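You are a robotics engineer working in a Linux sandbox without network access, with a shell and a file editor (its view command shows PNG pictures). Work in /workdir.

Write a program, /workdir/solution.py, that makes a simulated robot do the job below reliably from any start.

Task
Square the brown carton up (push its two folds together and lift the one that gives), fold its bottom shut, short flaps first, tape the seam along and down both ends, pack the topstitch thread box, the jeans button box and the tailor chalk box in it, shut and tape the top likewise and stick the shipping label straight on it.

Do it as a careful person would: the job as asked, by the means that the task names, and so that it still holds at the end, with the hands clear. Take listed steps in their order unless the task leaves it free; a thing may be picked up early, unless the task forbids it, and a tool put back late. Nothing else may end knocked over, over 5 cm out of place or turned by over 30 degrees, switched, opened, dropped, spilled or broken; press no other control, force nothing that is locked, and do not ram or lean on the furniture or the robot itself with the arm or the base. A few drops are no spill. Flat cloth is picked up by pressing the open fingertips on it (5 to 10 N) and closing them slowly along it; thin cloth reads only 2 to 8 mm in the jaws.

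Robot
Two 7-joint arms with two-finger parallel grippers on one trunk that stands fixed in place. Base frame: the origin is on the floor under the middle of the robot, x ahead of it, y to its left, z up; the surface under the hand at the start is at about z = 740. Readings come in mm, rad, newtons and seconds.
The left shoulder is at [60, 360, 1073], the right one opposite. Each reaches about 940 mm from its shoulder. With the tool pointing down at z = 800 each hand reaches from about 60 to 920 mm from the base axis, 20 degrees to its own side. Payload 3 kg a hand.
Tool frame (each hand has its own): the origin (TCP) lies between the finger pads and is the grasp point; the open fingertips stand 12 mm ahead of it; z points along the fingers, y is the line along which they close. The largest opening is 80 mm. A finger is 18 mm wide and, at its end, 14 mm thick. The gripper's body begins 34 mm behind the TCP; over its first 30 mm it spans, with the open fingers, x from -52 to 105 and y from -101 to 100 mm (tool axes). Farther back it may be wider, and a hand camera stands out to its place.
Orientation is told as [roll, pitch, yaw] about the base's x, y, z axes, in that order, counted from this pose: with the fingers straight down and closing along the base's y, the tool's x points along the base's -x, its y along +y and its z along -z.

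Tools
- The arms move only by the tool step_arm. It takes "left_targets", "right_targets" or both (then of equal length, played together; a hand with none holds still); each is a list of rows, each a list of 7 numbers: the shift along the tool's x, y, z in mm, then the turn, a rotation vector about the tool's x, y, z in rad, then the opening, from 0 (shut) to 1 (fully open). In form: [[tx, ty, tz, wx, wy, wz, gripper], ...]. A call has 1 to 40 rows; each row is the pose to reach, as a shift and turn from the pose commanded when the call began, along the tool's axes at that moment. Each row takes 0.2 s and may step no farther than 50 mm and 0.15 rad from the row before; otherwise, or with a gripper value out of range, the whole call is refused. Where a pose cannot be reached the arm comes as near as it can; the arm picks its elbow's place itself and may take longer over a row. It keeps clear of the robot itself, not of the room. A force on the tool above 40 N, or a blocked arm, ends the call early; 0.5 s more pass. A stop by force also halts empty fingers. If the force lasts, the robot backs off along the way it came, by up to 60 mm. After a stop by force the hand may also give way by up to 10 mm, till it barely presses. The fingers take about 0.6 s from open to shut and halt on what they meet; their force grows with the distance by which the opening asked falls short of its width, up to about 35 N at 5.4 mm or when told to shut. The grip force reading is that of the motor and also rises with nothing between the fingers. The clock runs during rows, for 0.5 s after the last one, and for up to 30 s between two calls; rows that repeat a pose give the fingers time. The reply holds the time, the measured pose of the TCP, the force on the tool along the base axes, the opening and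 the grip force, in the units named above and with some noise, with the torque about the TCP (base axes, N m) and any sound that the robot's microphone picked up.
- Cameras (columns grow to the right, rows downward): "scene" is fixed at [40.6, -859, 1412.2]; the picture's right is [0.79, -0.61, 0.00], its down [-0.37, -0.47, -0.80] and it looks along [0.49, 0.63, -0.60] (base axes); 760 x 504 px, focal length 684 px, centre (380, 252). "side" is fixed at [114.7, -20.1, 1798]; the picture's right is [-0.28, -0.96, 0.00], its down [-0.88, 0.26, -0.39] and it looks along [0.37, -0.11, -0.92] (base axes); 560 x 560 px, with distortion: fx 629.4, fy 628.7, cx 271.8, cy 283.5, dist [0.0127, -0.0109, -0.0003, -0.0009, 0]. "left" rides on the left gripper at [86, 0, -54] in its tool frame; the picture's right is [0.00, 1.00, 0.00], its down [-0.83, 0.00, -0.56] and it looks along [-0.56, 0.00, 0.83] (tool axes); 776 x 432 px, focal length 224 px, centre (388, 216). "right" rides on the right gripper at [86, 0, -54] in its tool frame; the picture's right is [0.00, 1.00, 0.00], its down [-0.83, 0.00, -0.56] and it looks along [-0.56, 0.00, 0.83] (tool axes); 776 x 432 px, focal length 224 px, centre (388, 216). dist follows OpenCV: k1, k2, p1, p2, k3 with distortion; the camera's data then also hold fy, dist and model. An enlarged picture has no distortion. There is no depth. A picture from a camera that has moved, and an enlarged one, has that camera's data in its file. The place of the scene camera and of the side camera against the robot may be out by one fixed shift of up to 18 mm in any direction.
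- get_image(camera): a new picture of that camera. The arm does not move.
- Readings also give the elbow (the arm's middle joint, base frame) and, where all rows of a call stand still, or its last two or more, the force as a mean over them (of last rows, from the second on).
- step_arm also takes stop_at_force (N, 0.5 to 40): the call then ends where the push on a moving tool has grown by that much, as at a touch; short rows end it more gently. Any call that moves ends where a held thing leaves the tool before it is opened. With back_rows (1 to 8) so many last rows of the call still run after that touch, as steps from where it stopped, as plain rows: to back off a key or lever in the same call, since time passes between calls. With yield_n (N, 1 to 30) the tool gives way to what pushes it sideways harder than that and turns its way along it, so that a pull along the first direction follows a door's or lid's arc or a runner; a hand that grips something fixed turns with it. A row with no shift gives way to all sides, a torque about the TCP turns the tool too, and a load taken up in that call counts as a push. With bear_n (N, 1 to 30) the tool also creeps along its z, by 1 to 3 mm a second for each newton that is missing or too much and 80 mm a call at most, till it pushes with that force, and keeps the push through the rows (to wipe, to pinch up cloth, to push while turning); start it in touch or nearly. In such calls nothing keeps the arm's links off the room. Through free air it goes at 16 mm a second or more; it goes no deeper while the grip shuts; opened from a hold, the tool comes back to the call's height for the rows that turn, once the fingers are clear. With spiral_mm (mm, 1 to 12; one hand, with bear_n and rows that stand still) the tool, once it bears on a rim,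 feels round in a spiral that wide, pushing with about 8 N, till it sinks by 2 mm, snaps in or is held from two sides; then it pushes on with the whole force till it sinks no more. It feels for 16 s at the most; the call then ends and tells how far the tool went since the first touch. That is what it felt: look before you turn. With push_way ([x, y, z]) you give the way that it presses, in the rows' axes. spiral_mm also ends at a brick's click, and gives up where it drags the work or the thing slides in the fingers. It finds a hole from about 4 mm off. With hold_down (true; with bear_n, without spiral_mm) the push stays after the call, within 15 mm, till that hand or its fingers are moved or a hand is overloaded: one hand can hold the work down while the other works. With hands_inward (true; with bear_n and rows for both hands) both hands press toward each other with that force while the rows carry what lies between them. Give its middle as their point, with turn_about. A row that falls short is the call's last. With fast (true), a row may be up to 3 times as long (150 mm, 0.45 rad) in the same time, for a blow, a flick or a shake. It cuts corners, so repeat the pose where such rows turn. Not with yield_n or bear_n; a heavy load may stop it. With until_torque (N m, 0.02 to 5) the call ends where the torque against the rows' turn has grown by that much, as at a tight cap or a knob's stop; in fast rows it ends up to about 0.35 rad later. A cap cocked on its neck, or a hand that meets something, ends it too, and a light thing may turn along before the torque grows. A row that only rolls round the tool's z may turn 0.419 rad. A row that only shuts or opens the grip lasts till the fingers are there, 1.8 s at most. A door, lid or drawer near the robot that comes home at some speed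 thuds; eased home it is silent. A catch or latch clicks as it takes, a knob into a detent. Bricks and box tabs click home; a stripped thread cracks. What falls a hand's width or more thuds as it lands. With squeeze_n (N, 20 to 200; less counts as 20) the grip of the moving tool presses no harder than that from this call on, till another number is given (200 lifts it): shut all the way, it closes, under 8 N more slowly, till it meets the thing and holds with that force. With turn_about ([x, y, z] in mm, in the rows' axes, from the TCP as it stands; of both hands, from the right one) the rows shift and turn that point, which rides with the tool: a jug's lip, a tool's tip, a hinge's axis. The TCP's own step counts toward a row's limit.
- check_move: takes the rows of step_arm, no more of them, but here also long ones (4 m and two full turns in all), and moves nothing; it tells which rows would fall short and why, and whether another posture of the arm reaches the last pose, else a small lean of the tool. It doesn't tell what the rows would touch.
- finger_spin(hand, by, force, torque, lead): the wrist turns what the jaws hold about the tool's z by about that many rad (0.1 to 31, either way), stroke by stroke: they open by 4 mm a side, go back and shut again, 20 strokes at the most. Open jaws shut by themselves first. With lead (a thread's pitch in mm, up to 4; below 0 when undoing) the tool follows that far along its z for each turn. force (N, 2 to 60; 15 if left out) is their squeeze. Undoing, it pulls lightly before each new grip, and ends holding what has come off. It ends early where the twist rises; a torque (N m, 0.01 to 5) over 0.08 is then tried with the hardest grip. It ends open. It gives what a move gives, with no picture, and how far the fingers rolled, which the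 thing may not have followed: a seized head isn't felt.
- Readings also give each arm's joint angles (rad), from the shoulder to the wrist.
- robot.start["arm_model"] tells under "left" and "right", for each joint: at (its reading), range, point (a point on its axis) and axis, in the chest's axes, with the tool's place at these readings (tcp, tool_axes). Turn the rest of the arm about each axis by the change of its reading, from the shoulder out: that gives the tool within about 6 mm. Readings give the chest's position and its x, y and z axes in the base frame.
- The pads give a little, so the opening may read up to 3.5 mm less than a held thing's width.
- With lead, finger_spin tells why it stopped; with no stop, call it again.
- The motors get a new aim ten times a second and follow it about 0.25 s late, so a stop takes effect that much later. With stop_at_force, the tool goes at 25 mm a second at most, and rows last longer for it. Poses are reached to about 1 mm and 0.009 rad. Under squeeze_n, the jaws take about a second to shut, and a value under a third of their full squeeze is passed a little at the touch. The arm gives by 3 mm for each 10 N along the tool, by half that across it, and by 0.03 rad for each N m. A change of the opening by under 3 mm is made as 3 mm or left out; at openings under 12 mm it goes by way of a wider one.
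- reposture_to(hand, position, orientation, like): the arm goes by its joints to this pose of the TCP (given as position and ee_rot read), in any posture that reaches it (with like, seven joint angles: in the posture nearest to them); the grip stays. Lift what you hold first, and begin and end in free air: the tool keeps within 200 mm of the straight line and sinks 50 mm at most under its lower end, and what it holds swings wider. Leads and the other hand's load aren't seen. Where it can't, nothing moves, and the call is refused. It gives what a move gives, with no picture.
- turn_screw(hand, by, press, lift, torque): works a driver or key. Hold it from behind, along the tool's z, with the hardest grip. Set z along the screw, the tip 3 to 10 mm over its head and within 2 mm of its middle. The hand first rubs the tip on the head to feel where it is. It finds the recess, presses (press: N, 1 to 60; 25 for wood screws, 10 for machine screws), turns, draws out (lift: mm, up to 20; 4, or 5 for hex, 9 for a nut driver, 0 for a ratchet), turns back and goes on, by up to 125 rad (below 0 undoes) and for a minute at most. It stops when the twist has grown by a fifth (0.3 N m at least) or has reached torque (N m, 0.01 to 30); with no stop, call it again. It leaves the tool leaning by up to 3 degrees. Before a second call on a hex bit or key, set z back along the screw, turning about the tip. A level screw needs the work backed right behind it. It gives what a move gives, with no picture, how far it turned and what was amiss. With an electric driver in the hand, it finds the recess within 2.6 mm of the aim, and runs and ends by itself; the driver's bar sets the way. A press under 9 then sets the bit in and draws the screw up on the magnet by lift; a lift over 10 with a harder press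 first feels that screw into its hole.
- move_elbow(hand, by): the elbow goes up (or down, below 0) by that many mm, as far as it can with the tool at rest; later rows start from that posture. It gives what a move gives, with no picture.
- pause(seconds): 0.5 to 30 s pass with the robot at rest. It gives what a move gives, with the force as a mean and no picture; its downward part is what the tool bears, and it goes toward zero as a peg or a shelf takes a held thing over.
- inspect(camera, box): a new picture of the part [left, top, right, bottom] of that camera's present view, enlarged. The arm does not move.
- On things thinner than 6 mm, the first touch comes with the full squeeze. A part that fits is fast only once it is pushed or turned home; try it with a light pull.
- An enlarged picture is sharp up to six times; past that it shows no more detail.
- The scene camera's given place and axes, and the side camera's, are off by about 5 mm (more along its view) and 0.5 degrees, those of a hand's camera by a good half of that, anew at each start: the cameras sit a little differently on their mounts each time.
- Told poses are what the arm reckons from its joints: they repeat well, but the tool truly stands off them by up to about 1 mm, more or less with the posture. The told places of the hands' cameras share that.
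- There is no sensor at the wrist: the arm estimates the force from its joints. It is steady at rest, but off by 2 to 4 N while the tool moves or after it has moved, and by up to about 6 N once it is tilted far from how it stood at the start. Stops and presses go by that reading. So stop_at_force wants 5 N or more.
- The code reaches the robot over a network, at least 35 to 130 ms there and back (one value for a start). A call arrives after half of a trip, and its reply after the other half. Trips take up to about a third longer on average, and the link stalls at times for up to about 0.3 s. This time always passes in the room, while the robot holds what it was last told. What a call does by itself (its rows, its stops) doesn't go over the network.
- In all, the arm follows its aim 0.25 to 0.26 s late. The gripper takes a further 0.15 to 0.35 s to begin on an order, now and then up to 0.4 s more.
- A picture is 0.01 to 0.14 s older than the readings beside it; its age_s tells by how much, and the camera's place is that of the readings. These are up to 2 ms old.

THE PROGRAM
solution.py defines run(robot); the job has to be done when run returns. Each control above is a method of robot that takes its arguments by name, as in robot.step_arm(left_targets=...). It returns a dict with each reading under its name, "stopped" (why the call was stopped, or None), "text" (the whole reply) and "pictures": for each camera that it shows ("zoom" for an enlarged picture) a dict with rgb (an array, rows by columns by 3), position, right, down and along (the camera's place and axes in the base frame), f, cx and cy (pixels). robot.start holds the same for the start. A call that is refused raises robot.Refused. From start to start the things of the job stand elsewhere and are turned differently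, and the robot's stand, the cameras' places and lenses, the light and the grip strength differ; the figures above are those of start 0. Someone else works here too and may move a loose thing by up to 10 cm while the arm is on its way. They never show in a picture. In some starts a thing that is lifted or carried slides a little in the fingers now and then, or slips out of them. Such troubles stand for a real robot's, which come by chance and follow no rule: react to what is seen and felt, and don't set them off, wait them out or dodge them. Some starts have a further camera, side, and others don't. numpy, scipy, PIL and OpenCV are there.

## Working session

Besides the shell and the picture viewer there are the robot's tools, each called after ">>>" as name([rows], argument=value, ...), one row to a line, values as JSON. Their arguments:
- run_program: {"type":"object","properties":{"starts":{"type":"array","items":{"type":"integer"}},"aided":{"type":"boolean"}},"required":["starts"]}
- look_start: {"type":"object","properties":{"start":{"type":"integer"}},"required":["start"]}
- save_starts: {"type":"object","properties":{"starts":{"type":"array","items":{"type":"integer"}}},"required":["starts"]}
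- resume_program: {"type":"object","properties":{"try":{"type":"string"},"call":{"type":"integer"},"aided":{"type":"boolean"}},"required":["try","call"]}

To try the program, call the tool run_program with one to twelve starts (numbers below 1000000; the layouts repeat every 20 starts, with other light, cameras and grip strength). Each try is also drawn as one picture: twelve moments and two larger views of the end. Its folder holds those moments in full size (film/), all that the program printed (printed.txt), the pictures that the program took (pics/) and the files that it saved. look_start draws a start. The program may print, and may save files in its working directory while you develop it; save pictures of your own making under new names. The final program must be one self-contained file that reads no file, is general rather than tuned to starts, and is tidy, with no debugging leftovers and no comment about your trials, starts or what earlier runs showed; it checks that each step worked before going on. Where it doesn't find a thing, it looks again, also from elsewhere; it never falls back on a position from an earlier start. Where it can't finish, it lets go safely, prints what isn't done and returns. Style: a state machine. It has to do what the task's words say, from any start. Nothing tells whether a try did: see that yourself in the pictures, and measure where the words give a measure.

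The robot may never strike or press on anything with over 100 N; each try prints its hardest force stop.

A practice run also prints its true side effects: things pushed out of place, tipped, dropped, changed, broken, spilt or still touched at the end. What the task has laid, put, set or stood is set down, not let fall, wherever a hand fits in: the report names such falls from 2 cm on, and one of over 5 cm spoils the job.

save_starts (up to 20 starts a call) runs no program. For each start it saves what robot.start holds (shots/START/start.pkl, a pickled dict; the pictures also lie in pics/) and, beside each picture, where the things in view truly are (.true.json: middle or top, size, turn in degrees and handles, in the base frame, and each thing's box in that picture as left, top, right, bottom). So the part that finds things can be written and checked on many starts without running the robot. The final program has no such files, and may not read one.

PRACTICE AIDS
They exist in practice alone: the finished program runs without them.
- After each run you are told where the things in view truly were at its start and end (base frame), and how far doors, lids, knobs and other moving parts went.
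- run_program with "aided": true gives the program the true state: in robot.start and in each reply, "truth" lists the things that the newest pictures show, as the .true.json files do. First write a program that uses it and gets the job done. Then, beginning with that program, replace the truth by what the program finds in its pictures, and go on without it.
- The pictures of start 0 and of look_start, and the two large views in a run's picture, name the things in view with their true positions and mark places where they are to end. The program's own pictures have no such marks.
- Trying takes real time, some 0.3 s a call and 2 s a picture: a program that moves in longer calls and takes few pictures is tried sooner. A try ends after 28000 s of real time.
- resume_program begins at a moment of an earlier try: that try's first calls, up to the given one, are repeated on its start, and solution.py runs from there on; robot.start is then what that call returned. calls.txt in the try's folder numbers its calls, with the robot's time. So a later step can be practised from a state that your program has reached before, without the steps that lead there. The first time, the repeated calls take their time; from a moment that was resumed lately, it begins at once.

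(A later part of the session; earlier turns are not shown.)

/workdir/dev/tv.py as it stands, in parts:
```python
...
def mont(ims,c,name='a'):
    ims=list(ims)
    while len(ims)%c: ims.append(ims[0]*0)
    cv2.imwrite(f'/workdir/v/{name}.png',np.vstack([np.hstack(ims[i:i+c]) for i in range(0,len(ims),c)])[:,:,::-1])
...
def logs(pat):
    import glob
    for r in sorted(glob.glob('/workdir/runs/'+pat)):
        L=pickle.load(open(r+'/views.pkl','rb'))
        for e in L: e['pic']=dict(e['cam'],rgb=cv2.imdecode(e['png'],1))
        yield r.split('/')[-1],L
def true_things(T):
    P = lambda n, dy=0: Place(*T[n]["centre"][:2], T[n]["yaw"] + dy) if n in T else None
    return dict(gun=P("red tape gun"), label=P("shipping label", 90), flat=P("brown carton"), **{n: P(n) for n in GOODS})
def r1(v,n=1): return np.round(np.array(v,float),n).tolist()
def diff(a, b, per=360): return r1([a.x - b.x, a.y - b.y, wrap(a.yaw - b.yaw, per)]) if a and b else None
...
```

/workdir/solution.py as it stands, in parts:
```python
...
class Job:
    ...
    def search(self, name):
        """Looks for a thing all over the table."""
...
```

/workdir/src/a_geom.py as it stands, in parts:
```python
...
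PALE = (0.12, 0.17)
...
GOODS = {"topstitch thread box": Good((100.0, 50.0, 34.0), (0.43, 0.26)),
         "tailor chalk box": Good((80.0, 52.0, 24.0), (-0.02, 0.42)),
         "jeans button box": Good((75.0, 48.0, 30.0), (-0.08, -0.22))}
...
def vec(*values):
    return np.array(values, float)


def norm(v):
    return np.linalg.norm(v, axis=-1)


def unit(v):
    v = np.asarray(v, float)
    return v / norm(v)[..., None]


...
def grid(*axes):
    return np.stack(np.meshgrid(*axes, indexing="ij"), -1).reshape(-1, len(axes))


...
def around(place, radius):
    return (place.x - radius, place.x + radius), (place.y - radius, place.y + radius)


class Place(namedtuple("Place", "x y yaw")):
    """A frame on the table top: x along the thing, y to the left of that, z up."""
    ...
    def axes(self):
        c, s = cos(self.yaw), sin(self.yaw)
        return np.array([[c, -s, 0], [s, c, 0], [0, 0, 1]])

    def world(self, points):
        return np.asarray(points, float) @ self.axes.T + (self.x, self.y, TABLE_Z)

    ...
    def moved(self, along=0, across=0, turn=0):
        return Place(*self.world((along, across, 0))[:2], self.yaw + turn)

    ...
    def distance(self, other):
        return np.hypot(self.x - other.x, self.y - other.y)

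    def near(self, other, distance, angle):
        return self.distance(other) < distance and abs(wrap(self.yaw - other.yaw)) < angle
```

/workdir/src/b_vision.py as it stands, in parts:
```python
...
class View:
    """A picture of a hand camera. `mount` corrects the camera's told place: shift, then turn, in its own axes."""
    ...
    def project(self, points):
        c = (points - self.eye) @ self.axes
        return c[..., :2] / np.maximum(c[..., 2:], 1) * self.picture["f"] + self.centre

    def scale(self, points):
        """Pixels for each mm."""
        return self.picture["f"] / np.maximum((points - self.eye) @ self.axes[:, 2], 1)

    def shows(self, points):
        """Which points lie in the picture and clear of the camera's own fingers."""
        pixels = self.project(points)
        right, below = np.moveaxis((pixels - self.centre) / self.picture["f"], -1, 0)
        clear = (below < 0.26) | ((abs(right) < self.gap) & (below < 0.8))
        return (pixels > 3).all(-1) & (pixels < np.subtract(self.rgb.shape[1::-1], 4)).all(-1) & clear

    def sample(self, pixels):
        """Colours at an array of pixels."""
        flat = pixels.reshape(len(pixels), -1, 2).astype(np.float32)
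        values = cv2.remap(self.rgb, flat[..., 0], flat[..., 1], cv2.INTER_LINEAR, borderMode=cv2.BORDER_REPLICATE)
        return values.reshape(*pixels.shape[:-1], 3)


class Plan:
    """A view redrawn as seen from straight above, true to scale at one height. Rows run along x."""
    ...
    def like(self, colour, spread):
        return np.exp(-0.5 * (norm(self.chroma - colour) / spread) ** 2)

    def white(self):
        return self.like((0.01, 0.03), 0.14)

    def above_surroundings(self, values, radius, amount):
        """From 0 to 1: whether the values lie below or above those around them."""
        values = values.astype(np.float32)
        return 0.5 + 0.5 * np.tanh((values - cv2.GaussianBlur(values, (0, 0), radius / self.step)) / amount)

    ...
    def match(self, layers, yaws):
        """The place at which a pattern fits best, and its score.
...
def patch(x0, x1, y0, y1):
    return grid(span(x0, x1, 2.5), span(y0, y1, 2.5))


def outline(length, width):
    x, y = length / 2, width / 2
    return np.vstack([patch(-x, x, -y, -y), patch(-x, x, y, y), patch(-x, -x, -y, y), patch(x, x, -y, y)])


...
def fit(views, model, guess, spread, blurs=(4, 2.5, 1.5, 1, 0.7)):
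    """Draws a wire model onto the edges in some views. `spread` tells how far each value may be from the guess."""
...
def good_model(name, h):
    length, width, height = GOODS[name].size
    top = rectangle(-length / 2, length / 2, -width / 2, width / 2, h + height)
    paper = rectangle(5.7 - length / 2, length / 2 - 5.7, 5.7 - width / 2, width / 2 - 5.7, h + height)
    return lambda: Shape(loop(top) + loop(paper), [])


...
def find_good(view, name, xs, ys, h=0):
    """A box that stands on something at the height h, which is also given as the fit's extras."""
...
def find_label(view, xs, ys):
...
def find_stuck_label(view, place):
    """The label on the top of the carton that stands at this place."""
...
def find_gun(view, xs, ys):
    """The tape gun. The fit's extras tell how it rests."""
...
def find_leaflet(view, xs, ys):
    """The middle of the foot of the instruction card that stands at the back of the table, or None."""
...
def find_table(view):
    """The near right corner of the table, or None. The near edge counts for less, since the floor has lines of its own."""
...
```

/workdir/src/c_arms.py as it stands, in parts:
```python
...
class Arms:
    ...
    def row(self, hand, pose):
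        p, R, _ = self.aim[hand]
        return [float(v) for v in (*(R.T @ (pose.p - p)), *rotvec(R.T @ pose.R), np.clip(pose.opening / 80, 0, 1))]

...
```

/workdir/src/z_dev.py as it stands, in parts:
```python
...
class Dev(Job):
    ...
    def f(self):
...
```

```bash
cd /workdir; cat > dev/t56.py <<'E'
exec(open('/workdir/dev/tv.py').read())
L=next(logs('091_start78'))[1]; name='topstitch thread box'; ims=[]
for e in L[:10]:
    v=View(e['pic'],e['mount'],e['opening']); T=true_things(e['truth'])[name]
    if T is None or not v.shows(T.world(np.array([(0,0,34.)]))).all(): continue
    (length, width, height), tint = GOODS[name]
    plan = Plan(v, *around(T,150), height, 2)
    shade = np.clip((plan.chroma @ unit(tint) - max(0, PALE @ unit(tint))) / norm(tint), 0, 1)
    hue = np.exp(-0.5 * (norm(unit(plan.chroma - PALE) - unit(tint)) / 0.36) ** 2)
    layers = [(plan.white(), outline(length - 19, width - 19)), (shade * hue, outline(length - 5, width - 5))]
    m=plan.match(layers, range(0, 180, 5)); f=fit([v],good_model(name,0),T,(10,10,6))
    def col(pts):
        c=np.log(v.sample(v.project(T.world(np.insert(pts,2,34,1)))[None]))[0]; return np.median(-np.diff(c,axis=-1),0).round(2).tolist(), np.exp(np.median(c,0)).round().tolist()
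    print(e['n'],e['hand'],'match %.2f'%m[0],r1(m[1]),[round(plan.match([l],range(0,180,5))[0],2) for l in layers],'fit %.2f'%f.score,'paper',col(outline(length-19,width-19)),'rim',col(outline(length-5,width-5)), 'px/mm %.2f'%v.scale(T.world((0,0,34))))
    c=T.world((0,0,34)); u,w=v.project(c).astype(int); r=int(130*v.scale(c))
    ims.append(cv2.resize(np.pad(e['pic']['rgb'],((r,r),(r,r),(0,0)))[w:w+2*r,u:u+2*r],(300,300)))
mont(ims,len(ims))
E
python3 dev/t56.py
```

```text
9 left match 0.32 [409.0, 282.0, 10.0] [0.61, 0.99] fit 0.94 paper ([0.1599999964237213, 0.2199999988079071], [205.0, 174.0, 141.0]) rim ([0.7699999809265137, 0.5600000023841858], [144.0, 62.0, 34.0]) px/mm 0.81
15 left match 0.43 [483.0, 326.0, 90.0] [0.72, 0.73] fit 0.99 paper ([0.11999999731779099, 0.18000000715255737], [240.0, 207.0, 174.0]) rim ([0.5, 0.36000001430511475], [204.0, 92.0, 65.0]) px/mm 1.07
28 left match 0.33 [487.0, 324.0, 90.0] [0.64, 0.99] fit 0.91 paper ([0.15000000596046448, 0.2199999988079071], [209.0, 180.0, 145.0]) rim ([0.8299999833106995, 0.5899999737739563], [150.0, 62.0, 34.0]) px/mm 0.81
```

View /workdir/v/a.png

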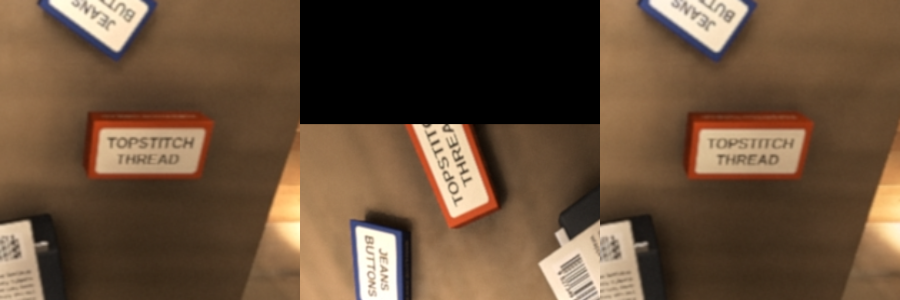

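```bash
cd /workdir; sed -n '/^def tape_share/,/^def refine/p;/^def find_label/,/^def gun_colours/p;/^def find_flat/,/^def find_leaflet/p' src/b_vision.py; ls -d runs/*/views.pkl | wc -l; cat > dev/t57.py <<'E'
exec(open('/workdir/dev/tv.py').read())
import glob
S=[];done=set()
for p in sorted(glob.glob('/workdir/runs/*/views.pkl')):
    r=p.split('/')[-2]; st=r.split('start')[1]
    if st in done: continue
    L=pickle.load(open(p,'rb')); L=[e for e in L if e['state']=='survey' and e['truth']][:8]
    if not L: continue
    done.add(st)
    for e in L:
        e['pic']=dict(e['cam'],rgb=cv2.imdecode(e['png'],1)); v=View(e['pic'],e['mount'],e['opening']); T=true_things(L[-1]['truth'])
        def col(P,pts,h):
            w=P.world(np.insert(pts,2,h,1))
            if not v.shows(w).all(): return None
            c=np.log(v.sample(v.project(w)[None]))[0]; return np.r_[np.median(-np.diff(c,axis=-1),0), np.median(c[:,1])]
        for n,((l,w,h),t) in GOODS.items():
            if T[n] is None: continue
            a,b,c=col(T[n],outline(l-19,w-19),h),col(T[n],outline(l-5,w-5),h),col(T[n],outline(l+50,w+50),h)
            if a is not None and b is not None and c is not None: S.append((st,e['hand'],n,a,b,c))
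        if T['label'] is not None:
            a=col(T['label'],outline(106,68),75)
            if a is not None: S.append((st,e['hand'],'label',a,a,a))
pickle.dump(S,open('/tmp/S.pkl','wb')); print(len(done),len(S))
for n in [*GOODS,'label']:
    A=np.array([s[3] for s in S if s[2]==n]); B=np.array([s[4] for s in S if s[2]==n]); C=np.array([s[5] for s in S if s[2]==n])
    for k,M in (('paper',A),('rim',B),('rim-paper',B-A),('table',C)):
        if n=='label' and k!='paper' or k=='table' and 'top' not in n: continue
        print(n[:6],k,len(M),*[np.percentile(M[:,i],[0,3,50,97,100]).round(2).tolist() for i in range(3)])
E
python3 dev/t57.py
```

```text
def tape_share(view, place, points):
    """The share of these points on the carton that is more orange than the card to the sides of the tape."""
    def orange(where):
        return -np.diff(np.log(view.sample(view.project(place.world(where))))) @ (1, 0.25)

    card = [np.median(orange(points * (1, 0, 1) + across * Y)) for across in (-45, 45)]
    return np.mean(orange(points) > max(card) + 0.085)


def refine(view, model, score, place, least):
def find_label(view, xs, ys):
    plan = Plan(view, xs, ys, FEEDER_HEIGHT, 2.5)
    length, width = LABEL_SIZE
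    bright = plan.above_surroundings(plan.log[..., 1], 30, 0.3)
    rim = np.vstack([patch(-20, 75, -52, -45), patch(-20, 75, 45, 52), patch(64, 75, -45, 45)])
    layers = [(plan.white() * bright, outline(length - 9, width - 9)), (1 - bright, rim),
              (plan.like((-0.05, -0.1), 0.2), rim)]
    return refine(view, label_model, *plan.match(layers, range(-90, 91, 5)), 0.45)


def find_stuck_label(view, place):
    """The label on the top of the carton that stands at this place."""
    plan = Plan(view, *around(place, 170), UPRIGHT.top, 2)
    length, width = LABEL_SIZE
    layers = [(plan.white(), outline(length - 8, width - 8)), (1 - plan.white(), outline(length + 10, width + 10))]
    top = Shape(loop(rectangle(-length / 2, length / 2, -width / 2, width / 2, UPRIGHT.top + 1)), [])
    found = refine(view, lambda: top, *plan.match(layers, place.yaw + span(-45, 45, 3)), 0.45)
    on_top = found and (abs(place.local(found.place.world((0, 0, 0)))[:2]) < (LENGTH / 2 - 20, WIDTH / 2 - 10)).all()
    return found if on_top and found.score > 0.6 else None


def gun_colours(view, xs, ys, h):
def find_flat(view, xs, ys):
    """The flat carton, by its outline and the slots between its flaps. It may reach out of the range of y."""
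    plan = Plan(view, xs, np.add(ys, (-250, 250)), 10, 3)
    edges = plan.sharp_edges()
    slots = np.vstack([patch(-36, -36, 56, 120), patch(-36, -36, -120, -56)])
    score, place = plan.match([(edges, outline(366, 251)), (edges, slots)], range(0, 360, 2))
    return refine(view, flat_model, score, place.moved(-75), 0.5)


def find_leaflet(view, xs, ys):
89
44 474
topsti paper 110 [-0.04, -0.02, 0.06, 0.33, 0.36] [-0.0, 0.0, 0.07, 0.26, 0.34] [4.78, 5.02, 5.45, 5.57, 5.57]
topsti rim 110 [0.17, 0.2, 0.52, 0.8, 0.87] [0.19, 0.25, 0.43, 0.72, 0.78] [4.13, 4.28, 4.75, 5.1, 5.17]
topsti rim-paper 110 [-0.18, -0.05, 0.5, 0.76, 0.79] [-0.06, 0.04, 0.39, 0.68, 0.76] [-1.1, -1.03, -0.69, -0.24, 0.02]
topsti table 110 [0.11, 0.13, 0.2, 0.28, 0.29] [0.18, 0.21, 0.28, 0.37, 0.38] [4.28, 4.31, 4.78, 5.16, 5.25]
tailor paper 108 [-0.04, -0.02, 0.01, 0.1, 0.15] [0.0, 0.0, 0.07, 0.36, 0.5] [5.15, 5.22, 5.53, 5.57, 5.57]
tailor rim 108 [0.01, 0.01, 0.1, 0.24, 0.27] [0.18, 0.24, 0.7, 1.12, 1.18] [4.49, 4.89, 5.34, 5.55, 5.56]
tailor rim-paper 108 [0.01, 0.01, 0.09, 0.16, 0.18] [-0.18, 0.01, 0.61, 1.06, 1.12] [-0.71, -0.53, -0.17, -0.0, 0.05]
jeans  paper 127 [-0.05, -0.04, 0.0, 0.08, 0.17] [-0.17, -0.12, 0.0, 0.12, 0.17] [4.98, 5.04, 5.44, 5.57, 5.57]
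jeans  rim 127 [-0.26, -0.2, -0.01, 0.19, 0.23] [-0.54, -0.49, -0.15, 0.16, 0.36] [3.9, 4.08, 4.69, 5.16, 5.26]
jeans  rim-paper 127 [-0.31, -0.2, -0.02, 0.14, 0.16] [-0.64, -0.56, -0.16, 0.15, 0.29] [-1.44, -1.25, -0.72, -0.17, 0.04]
label paper 129 [-0.04, -0.02, 0.01, 0.1, 0.11] [-0.01, -0.01, 0.03, 0.14, 0.17] [4.3, 4.87, 5.44, 5.57, 5.57]
```

```bash
cd /workdir; dev/sub <<'E'
@@ b_vision
<<<<
    def white(self):
        return self.like((0.01, 0.03), 0.14)
====
    def white(self):
        """How like paper it is. In warm light, paper is told from pale wood by being brighter than what is around it."""
        brighter = 2 * self.above_surroundings(self.log[..., 2], 30, 0.25) - 1
        return np.maximum(self.like((0.01, 0.03), 0.14), 0.85 * brighter * self.like((0.15, 0.21), 0.13))
>>>>
E
cat > dev/t58.py <<'E'
exec(open('/workdir/dev/tv.py').read())
import glob
from multiprocessing import Pool
cv2.setNumThreads(1)
NEW=Plan.white; OLD=lambda s:s.like((0.01,0.03),0.14)
def job(a):
    p,gain=a; out=[]; L=pickle.load(open(p,'rb')); L=[e for e in L if e['state']=='survey' and e['truth']][:8]
    if not L: return []
    T=true_things(L[-1]['truth']); table=next((e['table'] for e in L if e['table']),None)
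    for e in L:
        if e['hand']!='left' or not e['table']: continue
        rgb=cv2.imdecode(e['png'],1); rgb=np.where(rgb>=254,255,np.clip(rgb*np.array(gain),0,255)).astype(np.uint8)
        v=View(dict(e['cam'],rgb=rgb),e['mount'],e['opening']); ax=v.axes[:,2]; c=v.eye+ax*(750-v.eye[2])/ax[2]; xs,ys=around(Place(c[0],c[1],0),330)
        xs=(table[0]-60,xs[1]); ys=(ys[0],min(ys[1],table[1]+1230))
        for n in [*GOODS,'label']:
            if T[n] is None: continue
            vis=bool(v.shows(T[n].world(grid((-50,50),(-30,30),[34 if n in GOODS else 75]))).all()) and xs[0]<T[n].x<xs[1]-40 and ys[0]+40<T[n].y<ys[1]-40
            def res(w):
                Plan.white=w; f=find_label(v,xs,ys) if n=='label' else find_good(v,n,xs,ys)
                return ('none' if f is None else 'ok' if max(map(abs,diff(f.place,T[n],180)))<14 else 'FALSE'), f and round(f.score,2)
            r=res(NEW); bad=r[0]=='FALSE' or (vis and r[0]=='none')
            out.append((p.split('/')[-2],e['n'],gain,n[:5],vis,r,res(OLD) if bad else None))
    return out
done={}
for p in sorted(glob.glob('/workdir/runs/*/views.pkl'),reverse=True):
    if p.split('/')[-2][:3] in ('091','080','076'): done.setdefault(p.split('start')[1],p)
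G=[(1,1,1),(1.07,1,.92),(.94,1,1.07)]
with Pool(2) as P: R=sum(P.map(job,[(p,G[(i+int(sys.argv[1]))%3] if '78' not in p[-14:] else G[0]) for i,p in enumerate(done.values())],1),[])
print(len(R),'visible',sum(x[4] for x in R),'ok',sum(x[5][0]=='ok' for x in R))
for x in R:
    if x[6]: print(*x)
E
time OMP_NUM_THREADS=1 timeout 560 python3 dev/t58.py 0
```

```text
248 visible 199 ok 222
091_start86 9 (1.07, 1, 0.92) label True ('none', None) ('none', None)
091_start86 15 (1.07, 1, 0.92) label True ('none', None) ('none', None)
080_start64 7 (1.07, 1, 0.92) label True ('none', None) ('none', None)
080_start64 13 (1.07, 1, 0.92) label True ('none', None) ('none', None)
076_start14 8 (1.07, 1, 0.92) label True ('none', None) ('none', None)
076_start14 14 (1.07, 1, 0.92) label True ('none', None) ('none', None)
real	1m10.993s
user	2m15.608s
sys	0m1.193s
```

```bash
cd /workdir; cat > dev/t59.py <<'E'
exec(open('/workdir/dev/tv.py').read())
import glob
done={};S=[]
for p in sorted(glob.glob('/workdir/runs/*/views.pkl'),reverse=True): done.setdefault(p.split('start')[1],p)
for p in done.values():
    L=[e for e in pickle.load(open(p,'rb')) if e['state']=='survey' and e['truth']][:8]
    if not L: continue
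    T=true_things(L[-1]['truth'])['label']
    for e in L:
        v=View(dict(e['cam'],rgb=cv2.imdecode(e['png'],1)),e['mount'],e['opening'])
        rim = np.vstack([patch(-20, 75, -52, -45), patch(-20, 75, 45, 52), patch(64, 75, -45, 45)]); w=T.world(np.insert(rim,2,75,1))
        if v.shows(w).all():
            c=np.log(v.sample(v.project(w)[None]))[0]; ch=-np.diff(c,axis=-1)
            S.append((*np.median(ch,0),np.median(c[:,1]),np.mean(np.exp(-0.5*(norm(ch-(-.05,-.1))/.2)**2)),np.mean(np.exp(-0.5*(norm(ch-(0,-.03))/.25)**2))))
S=np.array(S); print(len(S)); np.set_printoptions(precision=2); print(np.percentile(S,[0,3,50,97,100],axis=0))
E
python3 dev/t59.py
```

```text
107
[[-0.08 -0.09  3.67  0.26  0.5 ]
 [-0.06 -0.06  3.87  0.48  0.75]
 [ 0.    0.01  4.14  0.81  0.96]
 [ 0.09  0.08  4.45  0.96  1.  ]
 [ 0.17  0.25  4.54  0.99  1.  ]]
```

```bash
cd /workdir; sed -i 's/(plan.like((-0.05, -0.1), 0.2), rim)\]/(plan.like((0.04, 0.04), 0.27), rim)]/' src/b_vision.py; sed -i 's/G=\[(1,1,1),(1.07,1,.92),(.94,1,1.07)\]/G=[(1,1,1),(1.1,1,.88),(.91,1,1.1)]/' dev/t58.py; for k in 0 1 2; do OMP_NUM_THREADS=1 timeout 190 python3 dev/t58.py $k; done
```

```text
248 visible 199 ok 226
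091_start85 14 (0.91, 1, 1.1) jeans False ('FALSE', 0.5) ('FALSE', 0.5)
091_start85 14 (0.91, 1, 1.1) label True ('FALSE', 0.41) ('none', None)
091_start79 12 (0.91, 1, 1.1) label False ('FALSE', 0.43) ('FALSE', 0.43)
248 visible 199 ok 227
080_start67 12 (1.1, 1, 0.88) jeans True ('none', None) ('none', None)
076_start50 17 (0.91, 1, 1.1) label False ('FALSE', 0.46) ('FALSE', 0.46)
248 visible 199 ok 224
080_start75 9 (1.1, 1, 0.88) jeans True ('none', None) ('none', None)
080_start59 14 (0.91, 1, 1.1) label True ('FALSE', 0.4) ('FALSE', 0.4)
076_start50 17 (1, 1, 1) label False ('FALSE', 0.46) ('FALSE', 0.46)
```

```bash
cd /workdir; cat > dev/t60.py <<'E'
exec(open('/workdir/dev/tv.py').read())
import glob
from multiprocessing import Pool
cv2.setNumThreads(1)
def job(a):
    p,gain=a; out=[]; A=pickle.load(open(p,'rb')); r=p.split('/')[-2]
    def V(e):
        rgb=cv2.imdecode(e['png'],1); rgb=np.where(rgb>=254,255,np.clip(rgb*np.array(gain),0,255)).astype(np.uint8)
        return View(dict(e['cam'],rgb=rgb),e['mount'],e['opening'])
    table=next((e['table'] for e in A if e['table']),None); lf=next((e['things']['leaflet'] for e in A if 'leaflet' in e['things']),None)
    t=find_table(V(A[0])); out.append((r,gain,'table',t is not None and t.distance(Place(*table))<8))
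    for e in [e for e in A if e['state']=='survey' and e['hand']=='right' and e['cam']['f']<300 and e['table']][:1]:
        f=find_leaflet(V(e),table[0]+vec(280,640),table[1]+vec(50,1150)); out.append((r,gain,'leaflet',bool(f and lf and f.distance(Place(*lf))<20)))
    for e in [e for e in A if e['state']=='park_gun'][:1]:
        T=true_things(e['truth'])['gun']; f=find_gun(V(e),*around(T,260)); out.append((r,gain,'gun',bool(f and f.place.near(T,5,3) and f.extras==-1)))
    for e in [e for e in A if e['state']=='press_label'][-2:]:
        if 'shipping label' in e['truth']:
            f=find_stuck_label(V(e),Place(*e['guess'])); out.append((r,gain,'stuck '+e['hand'],bool(f and f.score>.8)))
    return out
done={}
for p in sorted(glob.glob('/workdir/runs/*/views.pkl'),reverse=True):
    if p.split('/')[-2][:3] in ('091','080'): done.setdefault(p.split('start')[1],p)
with Pool(2) as P: R=sum(P.map(job,[(p,g) for p in done.values() for g in [(1,1,1),(1.1,1,.88),(.91,1,1.1)]],1),[])
print(len(R))
for x in R:
    if not x[3]: print(*x)
E
time OMP_NUM_THREADS=1 timeout 560 python3 dev/t60.py
```

```text
297
091_start86 (1, 1, 1) leaflet False
091_start81 (1.1, 1, 0.88) leaflet False
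080_start77 (1.1, 1, 0.88) leaflet False
080_start64 (1, 1, 1) leaflet False
080_start64 (1.1, 1, 0.88) leaflet False
080_start64 (0.91, 1, 1.1) leaflet False
080_start63 (1.1, 1, 0.88) leaflet False
real	0m47.803s
user	1m30.443s
sys	0m2.385s
```

View /workdir/runs/091_start86/film.png

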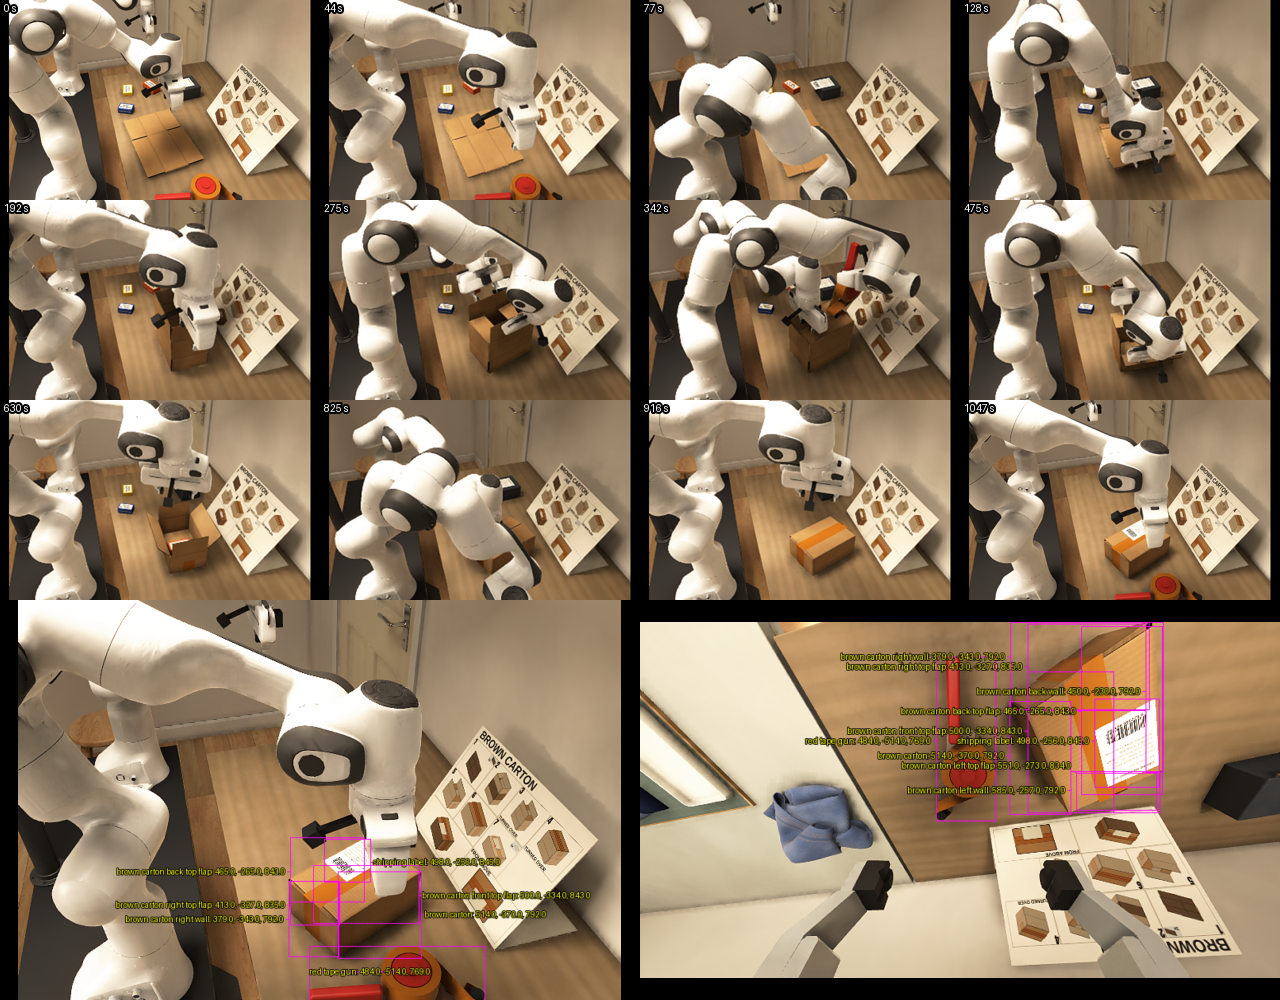

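```bash
cd /workdir; cat > dev/t61.py <<'E'
exec(open('/workdir/dev/tv.py').read())
import glob
done={}
for p in sorted(glob.glob('/workdir/runs/*/views.pkl'),reverse=True):
    if p.split('/')[-2][:3] in ('091','080','076'): done.setdefault(p.split('start')[1],p)
SC=[]; m=Plan.match
def mm(s,*a): r=m(s,*a); SC.append(r[0]); return r
Plan.match=mm; ims=[]
for p in done.values():
    A=pickle.load(open(p,'rb')); table=next((e['table'] for e in A if e['table']),None)
    t=next((e['truth']['carton leaflet'] for e in A if 'carton leaflet' in e['truth']),None)
    if not t: continue
    T=Place(*t['centre'][:2],t['yaw']+90).moved(-95); row=[]
    for e in [e for e in A if e['state']=='survey' and e['hand']=='right' and e['cam']['f']<300 and e['table']][:1]:
      for gain in [(1,1,1),(1.07,1,.92)]:
        rgb=cv2.imdecode(e['png'],1); rgb=np.where(rgb>=254,255,np.clip(rgb*np.array(gain),0,255)).astype(np.uint8)
        v=View(dict(e['cam'],rgb=rgb),e['mount'],e['opening'])
        f=find_leaflet(v,table[0]+vec(280,640),table[1]+vec(50,1150)); row.append((round(SC[-1],2),f and np.rint(diff(f,T)).astype(int).tolist()))
      if any(d is None or max(map(abs,d))>22 for _,d in row): print(p.split('/')[-2],row); ims.append(rgb[:300,100:600])
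print(len(SC)//2, np.percentile(SC[::2],[0,10,50]))
if ims: mont(ims[:4],2)
E
python3 dev/t61.py
```

```text
32 [0.7 0.7 0.8]
```

```bash
cd /workdir; ls; ls src dev; cat dev/build; wc -l src/*
```

```text
__pycache__
data
dev
final_091.py
pics
runs
shots
solution.py
src
src_bak085
start0
v
dev:
build
c1.py
col.py
e1.py
e10.py
e11.py
e12.py
e13.py
e14.py
e15.py
e16.py
e17.py
e18.py
e19.py
e2.py
e20.py
e21.py
e22.py
e23.py
e24.py
e25.py
e26.py
e27.py
e28.py
e29.py
e3.py
e30.py
e31.py
e32.py
e4.py
e5.py
e6.py
e7.py
e8.py
e9.py
flap.py
g1.py
g2.py
g3.py
g4.py
g5.py
g6.py
g7.py
gunf.py
ik1.py
ik2.py
ik3.py
ik4.py
ik5.py
ik6.py
ik7.py
lay.py
lay2.py
lib0.py
mk
mock.py
mock_more.py
mont
ortho.py
rp.py
show.py
sub
t1.py
t10.py
t11.py
t2.py
t20.py
t21.py
t22.py
t23.py
t24.py
t25.py
t26.py
t27.py
t28.py
t29.py
t3.py
t30.py
t31.py
t32.py
t33.py
t34.py
t35.py
t36.py
t37.py
t38.py
t39.py
t4.py
t40.py
t41.py
t42.py
t43.py
t44.py
t45.py
t46.py
t47.py
t48.py
t49.py
t5.py
t50.py
t51.py
t52.py
t53.py
t54.py
t55.py
t56.py
t57.py
t58.py
t59.py
t6.py
t60.py
t61.py
t7.py
t8.py
t9.py
tv.py
x1.py
x2.py
x20.py
x21.py
x3.py
x4.py
x5.py
x6.py
x7.py
x8.py
x9.py

src:
a_geom.py
b_vision.py
c_arms.py
d_paths.py
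e_job.py
z_dev.py
#!/usr/bin/env python3
# build [final] [stop=a,b] [truth=1] [maxfail=n] [resume=runs/xxx:call]
import sys,re,pickle,py_compile
o=dict(a.split('=') if '=' in a else (a,1) for a in sys.argv[1:])
s=''.join(open(f'/workdir/src/{f}.py').read() for f in ('a_geom','b_vision','c_arms','d_paths','e_job'))
if 'final' in o:
    s=re.sub(r'\n +self\.note\(.*','',s).replace('''
    def note(self, *words):
        pass
''','')
else:
    states=sorted(set(re.findall(r'return "(\w+)"',s)+re.findall(r'else "(\w+)"\n',s)+['survey'])-{'done'})
    res='None'
    if 'resume' in o:
        res=''
        for item in o['resume'].split(','):
            d,n,*ast=item.split(':'); S=pickle.load(open(f'/workdir/runs/{d}/snap.pkl','rb'))
            clock=float([l for l in open(f'/workdir/runs/{d}/calls.txt') if l.split()[0]==n][0].split()[1])
            res+='(%r,%s,%s,%r),'%(clock,n,re.sub(r",'(?:survey|run_tape)':<function.*?0x\w+>",'',S[max(k for k in S if k<=int(n))]),[m for m in ('gun','topstitch thread box','tailor chalk box','jeans button box') if m[:3] in ast])
        res='[%s]'%res
    s+='\nSTATES=%r; STOP=%r; VERBOSE=%s; MAXFAIL=%s; RESUME=%s\n'%(states,o.get('stop','').split(','),o.get('v',0),o.get('maxfail',2),res)+open('/workdir/src/z_dev.py').read()
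if 'exp' in o: s+=open('/workdir/dev/%s.py'%o['exp']).read()
open('/workdir/solution.py','w').write(s); 
try: compile(s,'solution.py','exec')
except SyntaxError as e: print('SYNTAX',e.lineno,e.msg,(e.text or '')[:150])
   130 src/a_geom.py
   555 src/b_vision.py
   207 src/c_arms.py
   333 src/d_paths.py
   941 src/e_job.py
   139 src/z_dev.py
  2305 total
```

```bash
cd /workdir; dev/build final; cp solution.py /tmp/final.py; wc /tmp/final.py
cat > dev/lint.py <<'E'
import ast,re,sys
s=open('/workdir/solution.py').read(); t=ast.parse(s)
words={}
for n in ast.walk(t):
    if isinstance(n,ast.Name) and isinstance(n.ctx,ast.Load): words[n.id]=words.get(n.id,0)+1
    if isinstance(n,ast.Attribute) and isinstance(n.ctx,ast.Load): words[n.attr]=words.get(n.attr,0)+1
    if isinstance(n,ast.Constant) and isinstance(n.value,str): words[n.value]=words.get(n.value,0)+1
for n in ast.walk(t):
    if isinstance(n,(ast.FunctionDef,ast.ClassDef)) and n.name not in words and not n.name.startswith('__'): print('unused def',n.name,n.lineno)
    if isinstance(n,ast.Attribute) and isinstance(n.ctx,ast.Store) and n.attr not in words: print('unused attr',n.attr,n.lineno)
    if isinstance(n,(ast.Import,ast.ImportFrom)):
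        for a in n.names:
            if (a.asname or a.name) not in words: print('unused import',a.name)
for n in t.body:
    if isinstance(n,ast.Assign):
        for x in ast.walk(n):
            if isinstance(x,ast.Name) and isinstance(x.ctx,ast.Store) and x.id not in words: print('unused global',x.id,n.lineno)
for f in ast.walk(t):
    if isinstance(f,ast.FunctionDef):
        st={x.id for x in ast.walk(f) if isinstance(x,ast.Name) and isinstance(x.ctx,ast.Store)}|{a.arg for a in f.args.args}
        ld={x.id for x in ast.walk(f) if isinstance(x,ast.Name) and isinstance(x.ctx,ast.Load)}
        u=st-ld-{'_','self'}
        if u: print('unused local',f.name,f.lineno,u)
for i,l in enumerate(s.split('\n'),1):
    if len(l)>120: print('long',i,len(l))
for i,l in enumerate(s.split('\n'),1):
    if re.search(r'truth|debug|start \d|TODO|XXX|note\(|open\(|pickle',l): print('sus',i,l.strip()[:120])
E
python3 dev/lint.py
```

```text
  2141  13105 108754 /tmp/final.py
unused local put_down 1308 {'hand'}
long 184 121
long 386 121
long 480 125
long 647 124
long 678 123
long 983 125
long 998 122
long 1010 124
long 1098 130
long 1197 122
long 1208 125
long 1345 125
long 1355 122
long 1363 123
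long 1393 125
long 1402 124
long 1408 122
long 1504 123
long 1543 121
long 1599 124
long 1631 122
long 1670 121
long 1694 121
long 1726 123
long 1733 123
long 1751 121
long 1777 125
long 1791 125
long 1800 124
long 1822 132
long 1859 127
long 1861 128
long 1898 122
long 1930 125
long 1967 125
long 2004 132
long 2012 122
long 2051 128
long 2055 123
long 2061 131
```

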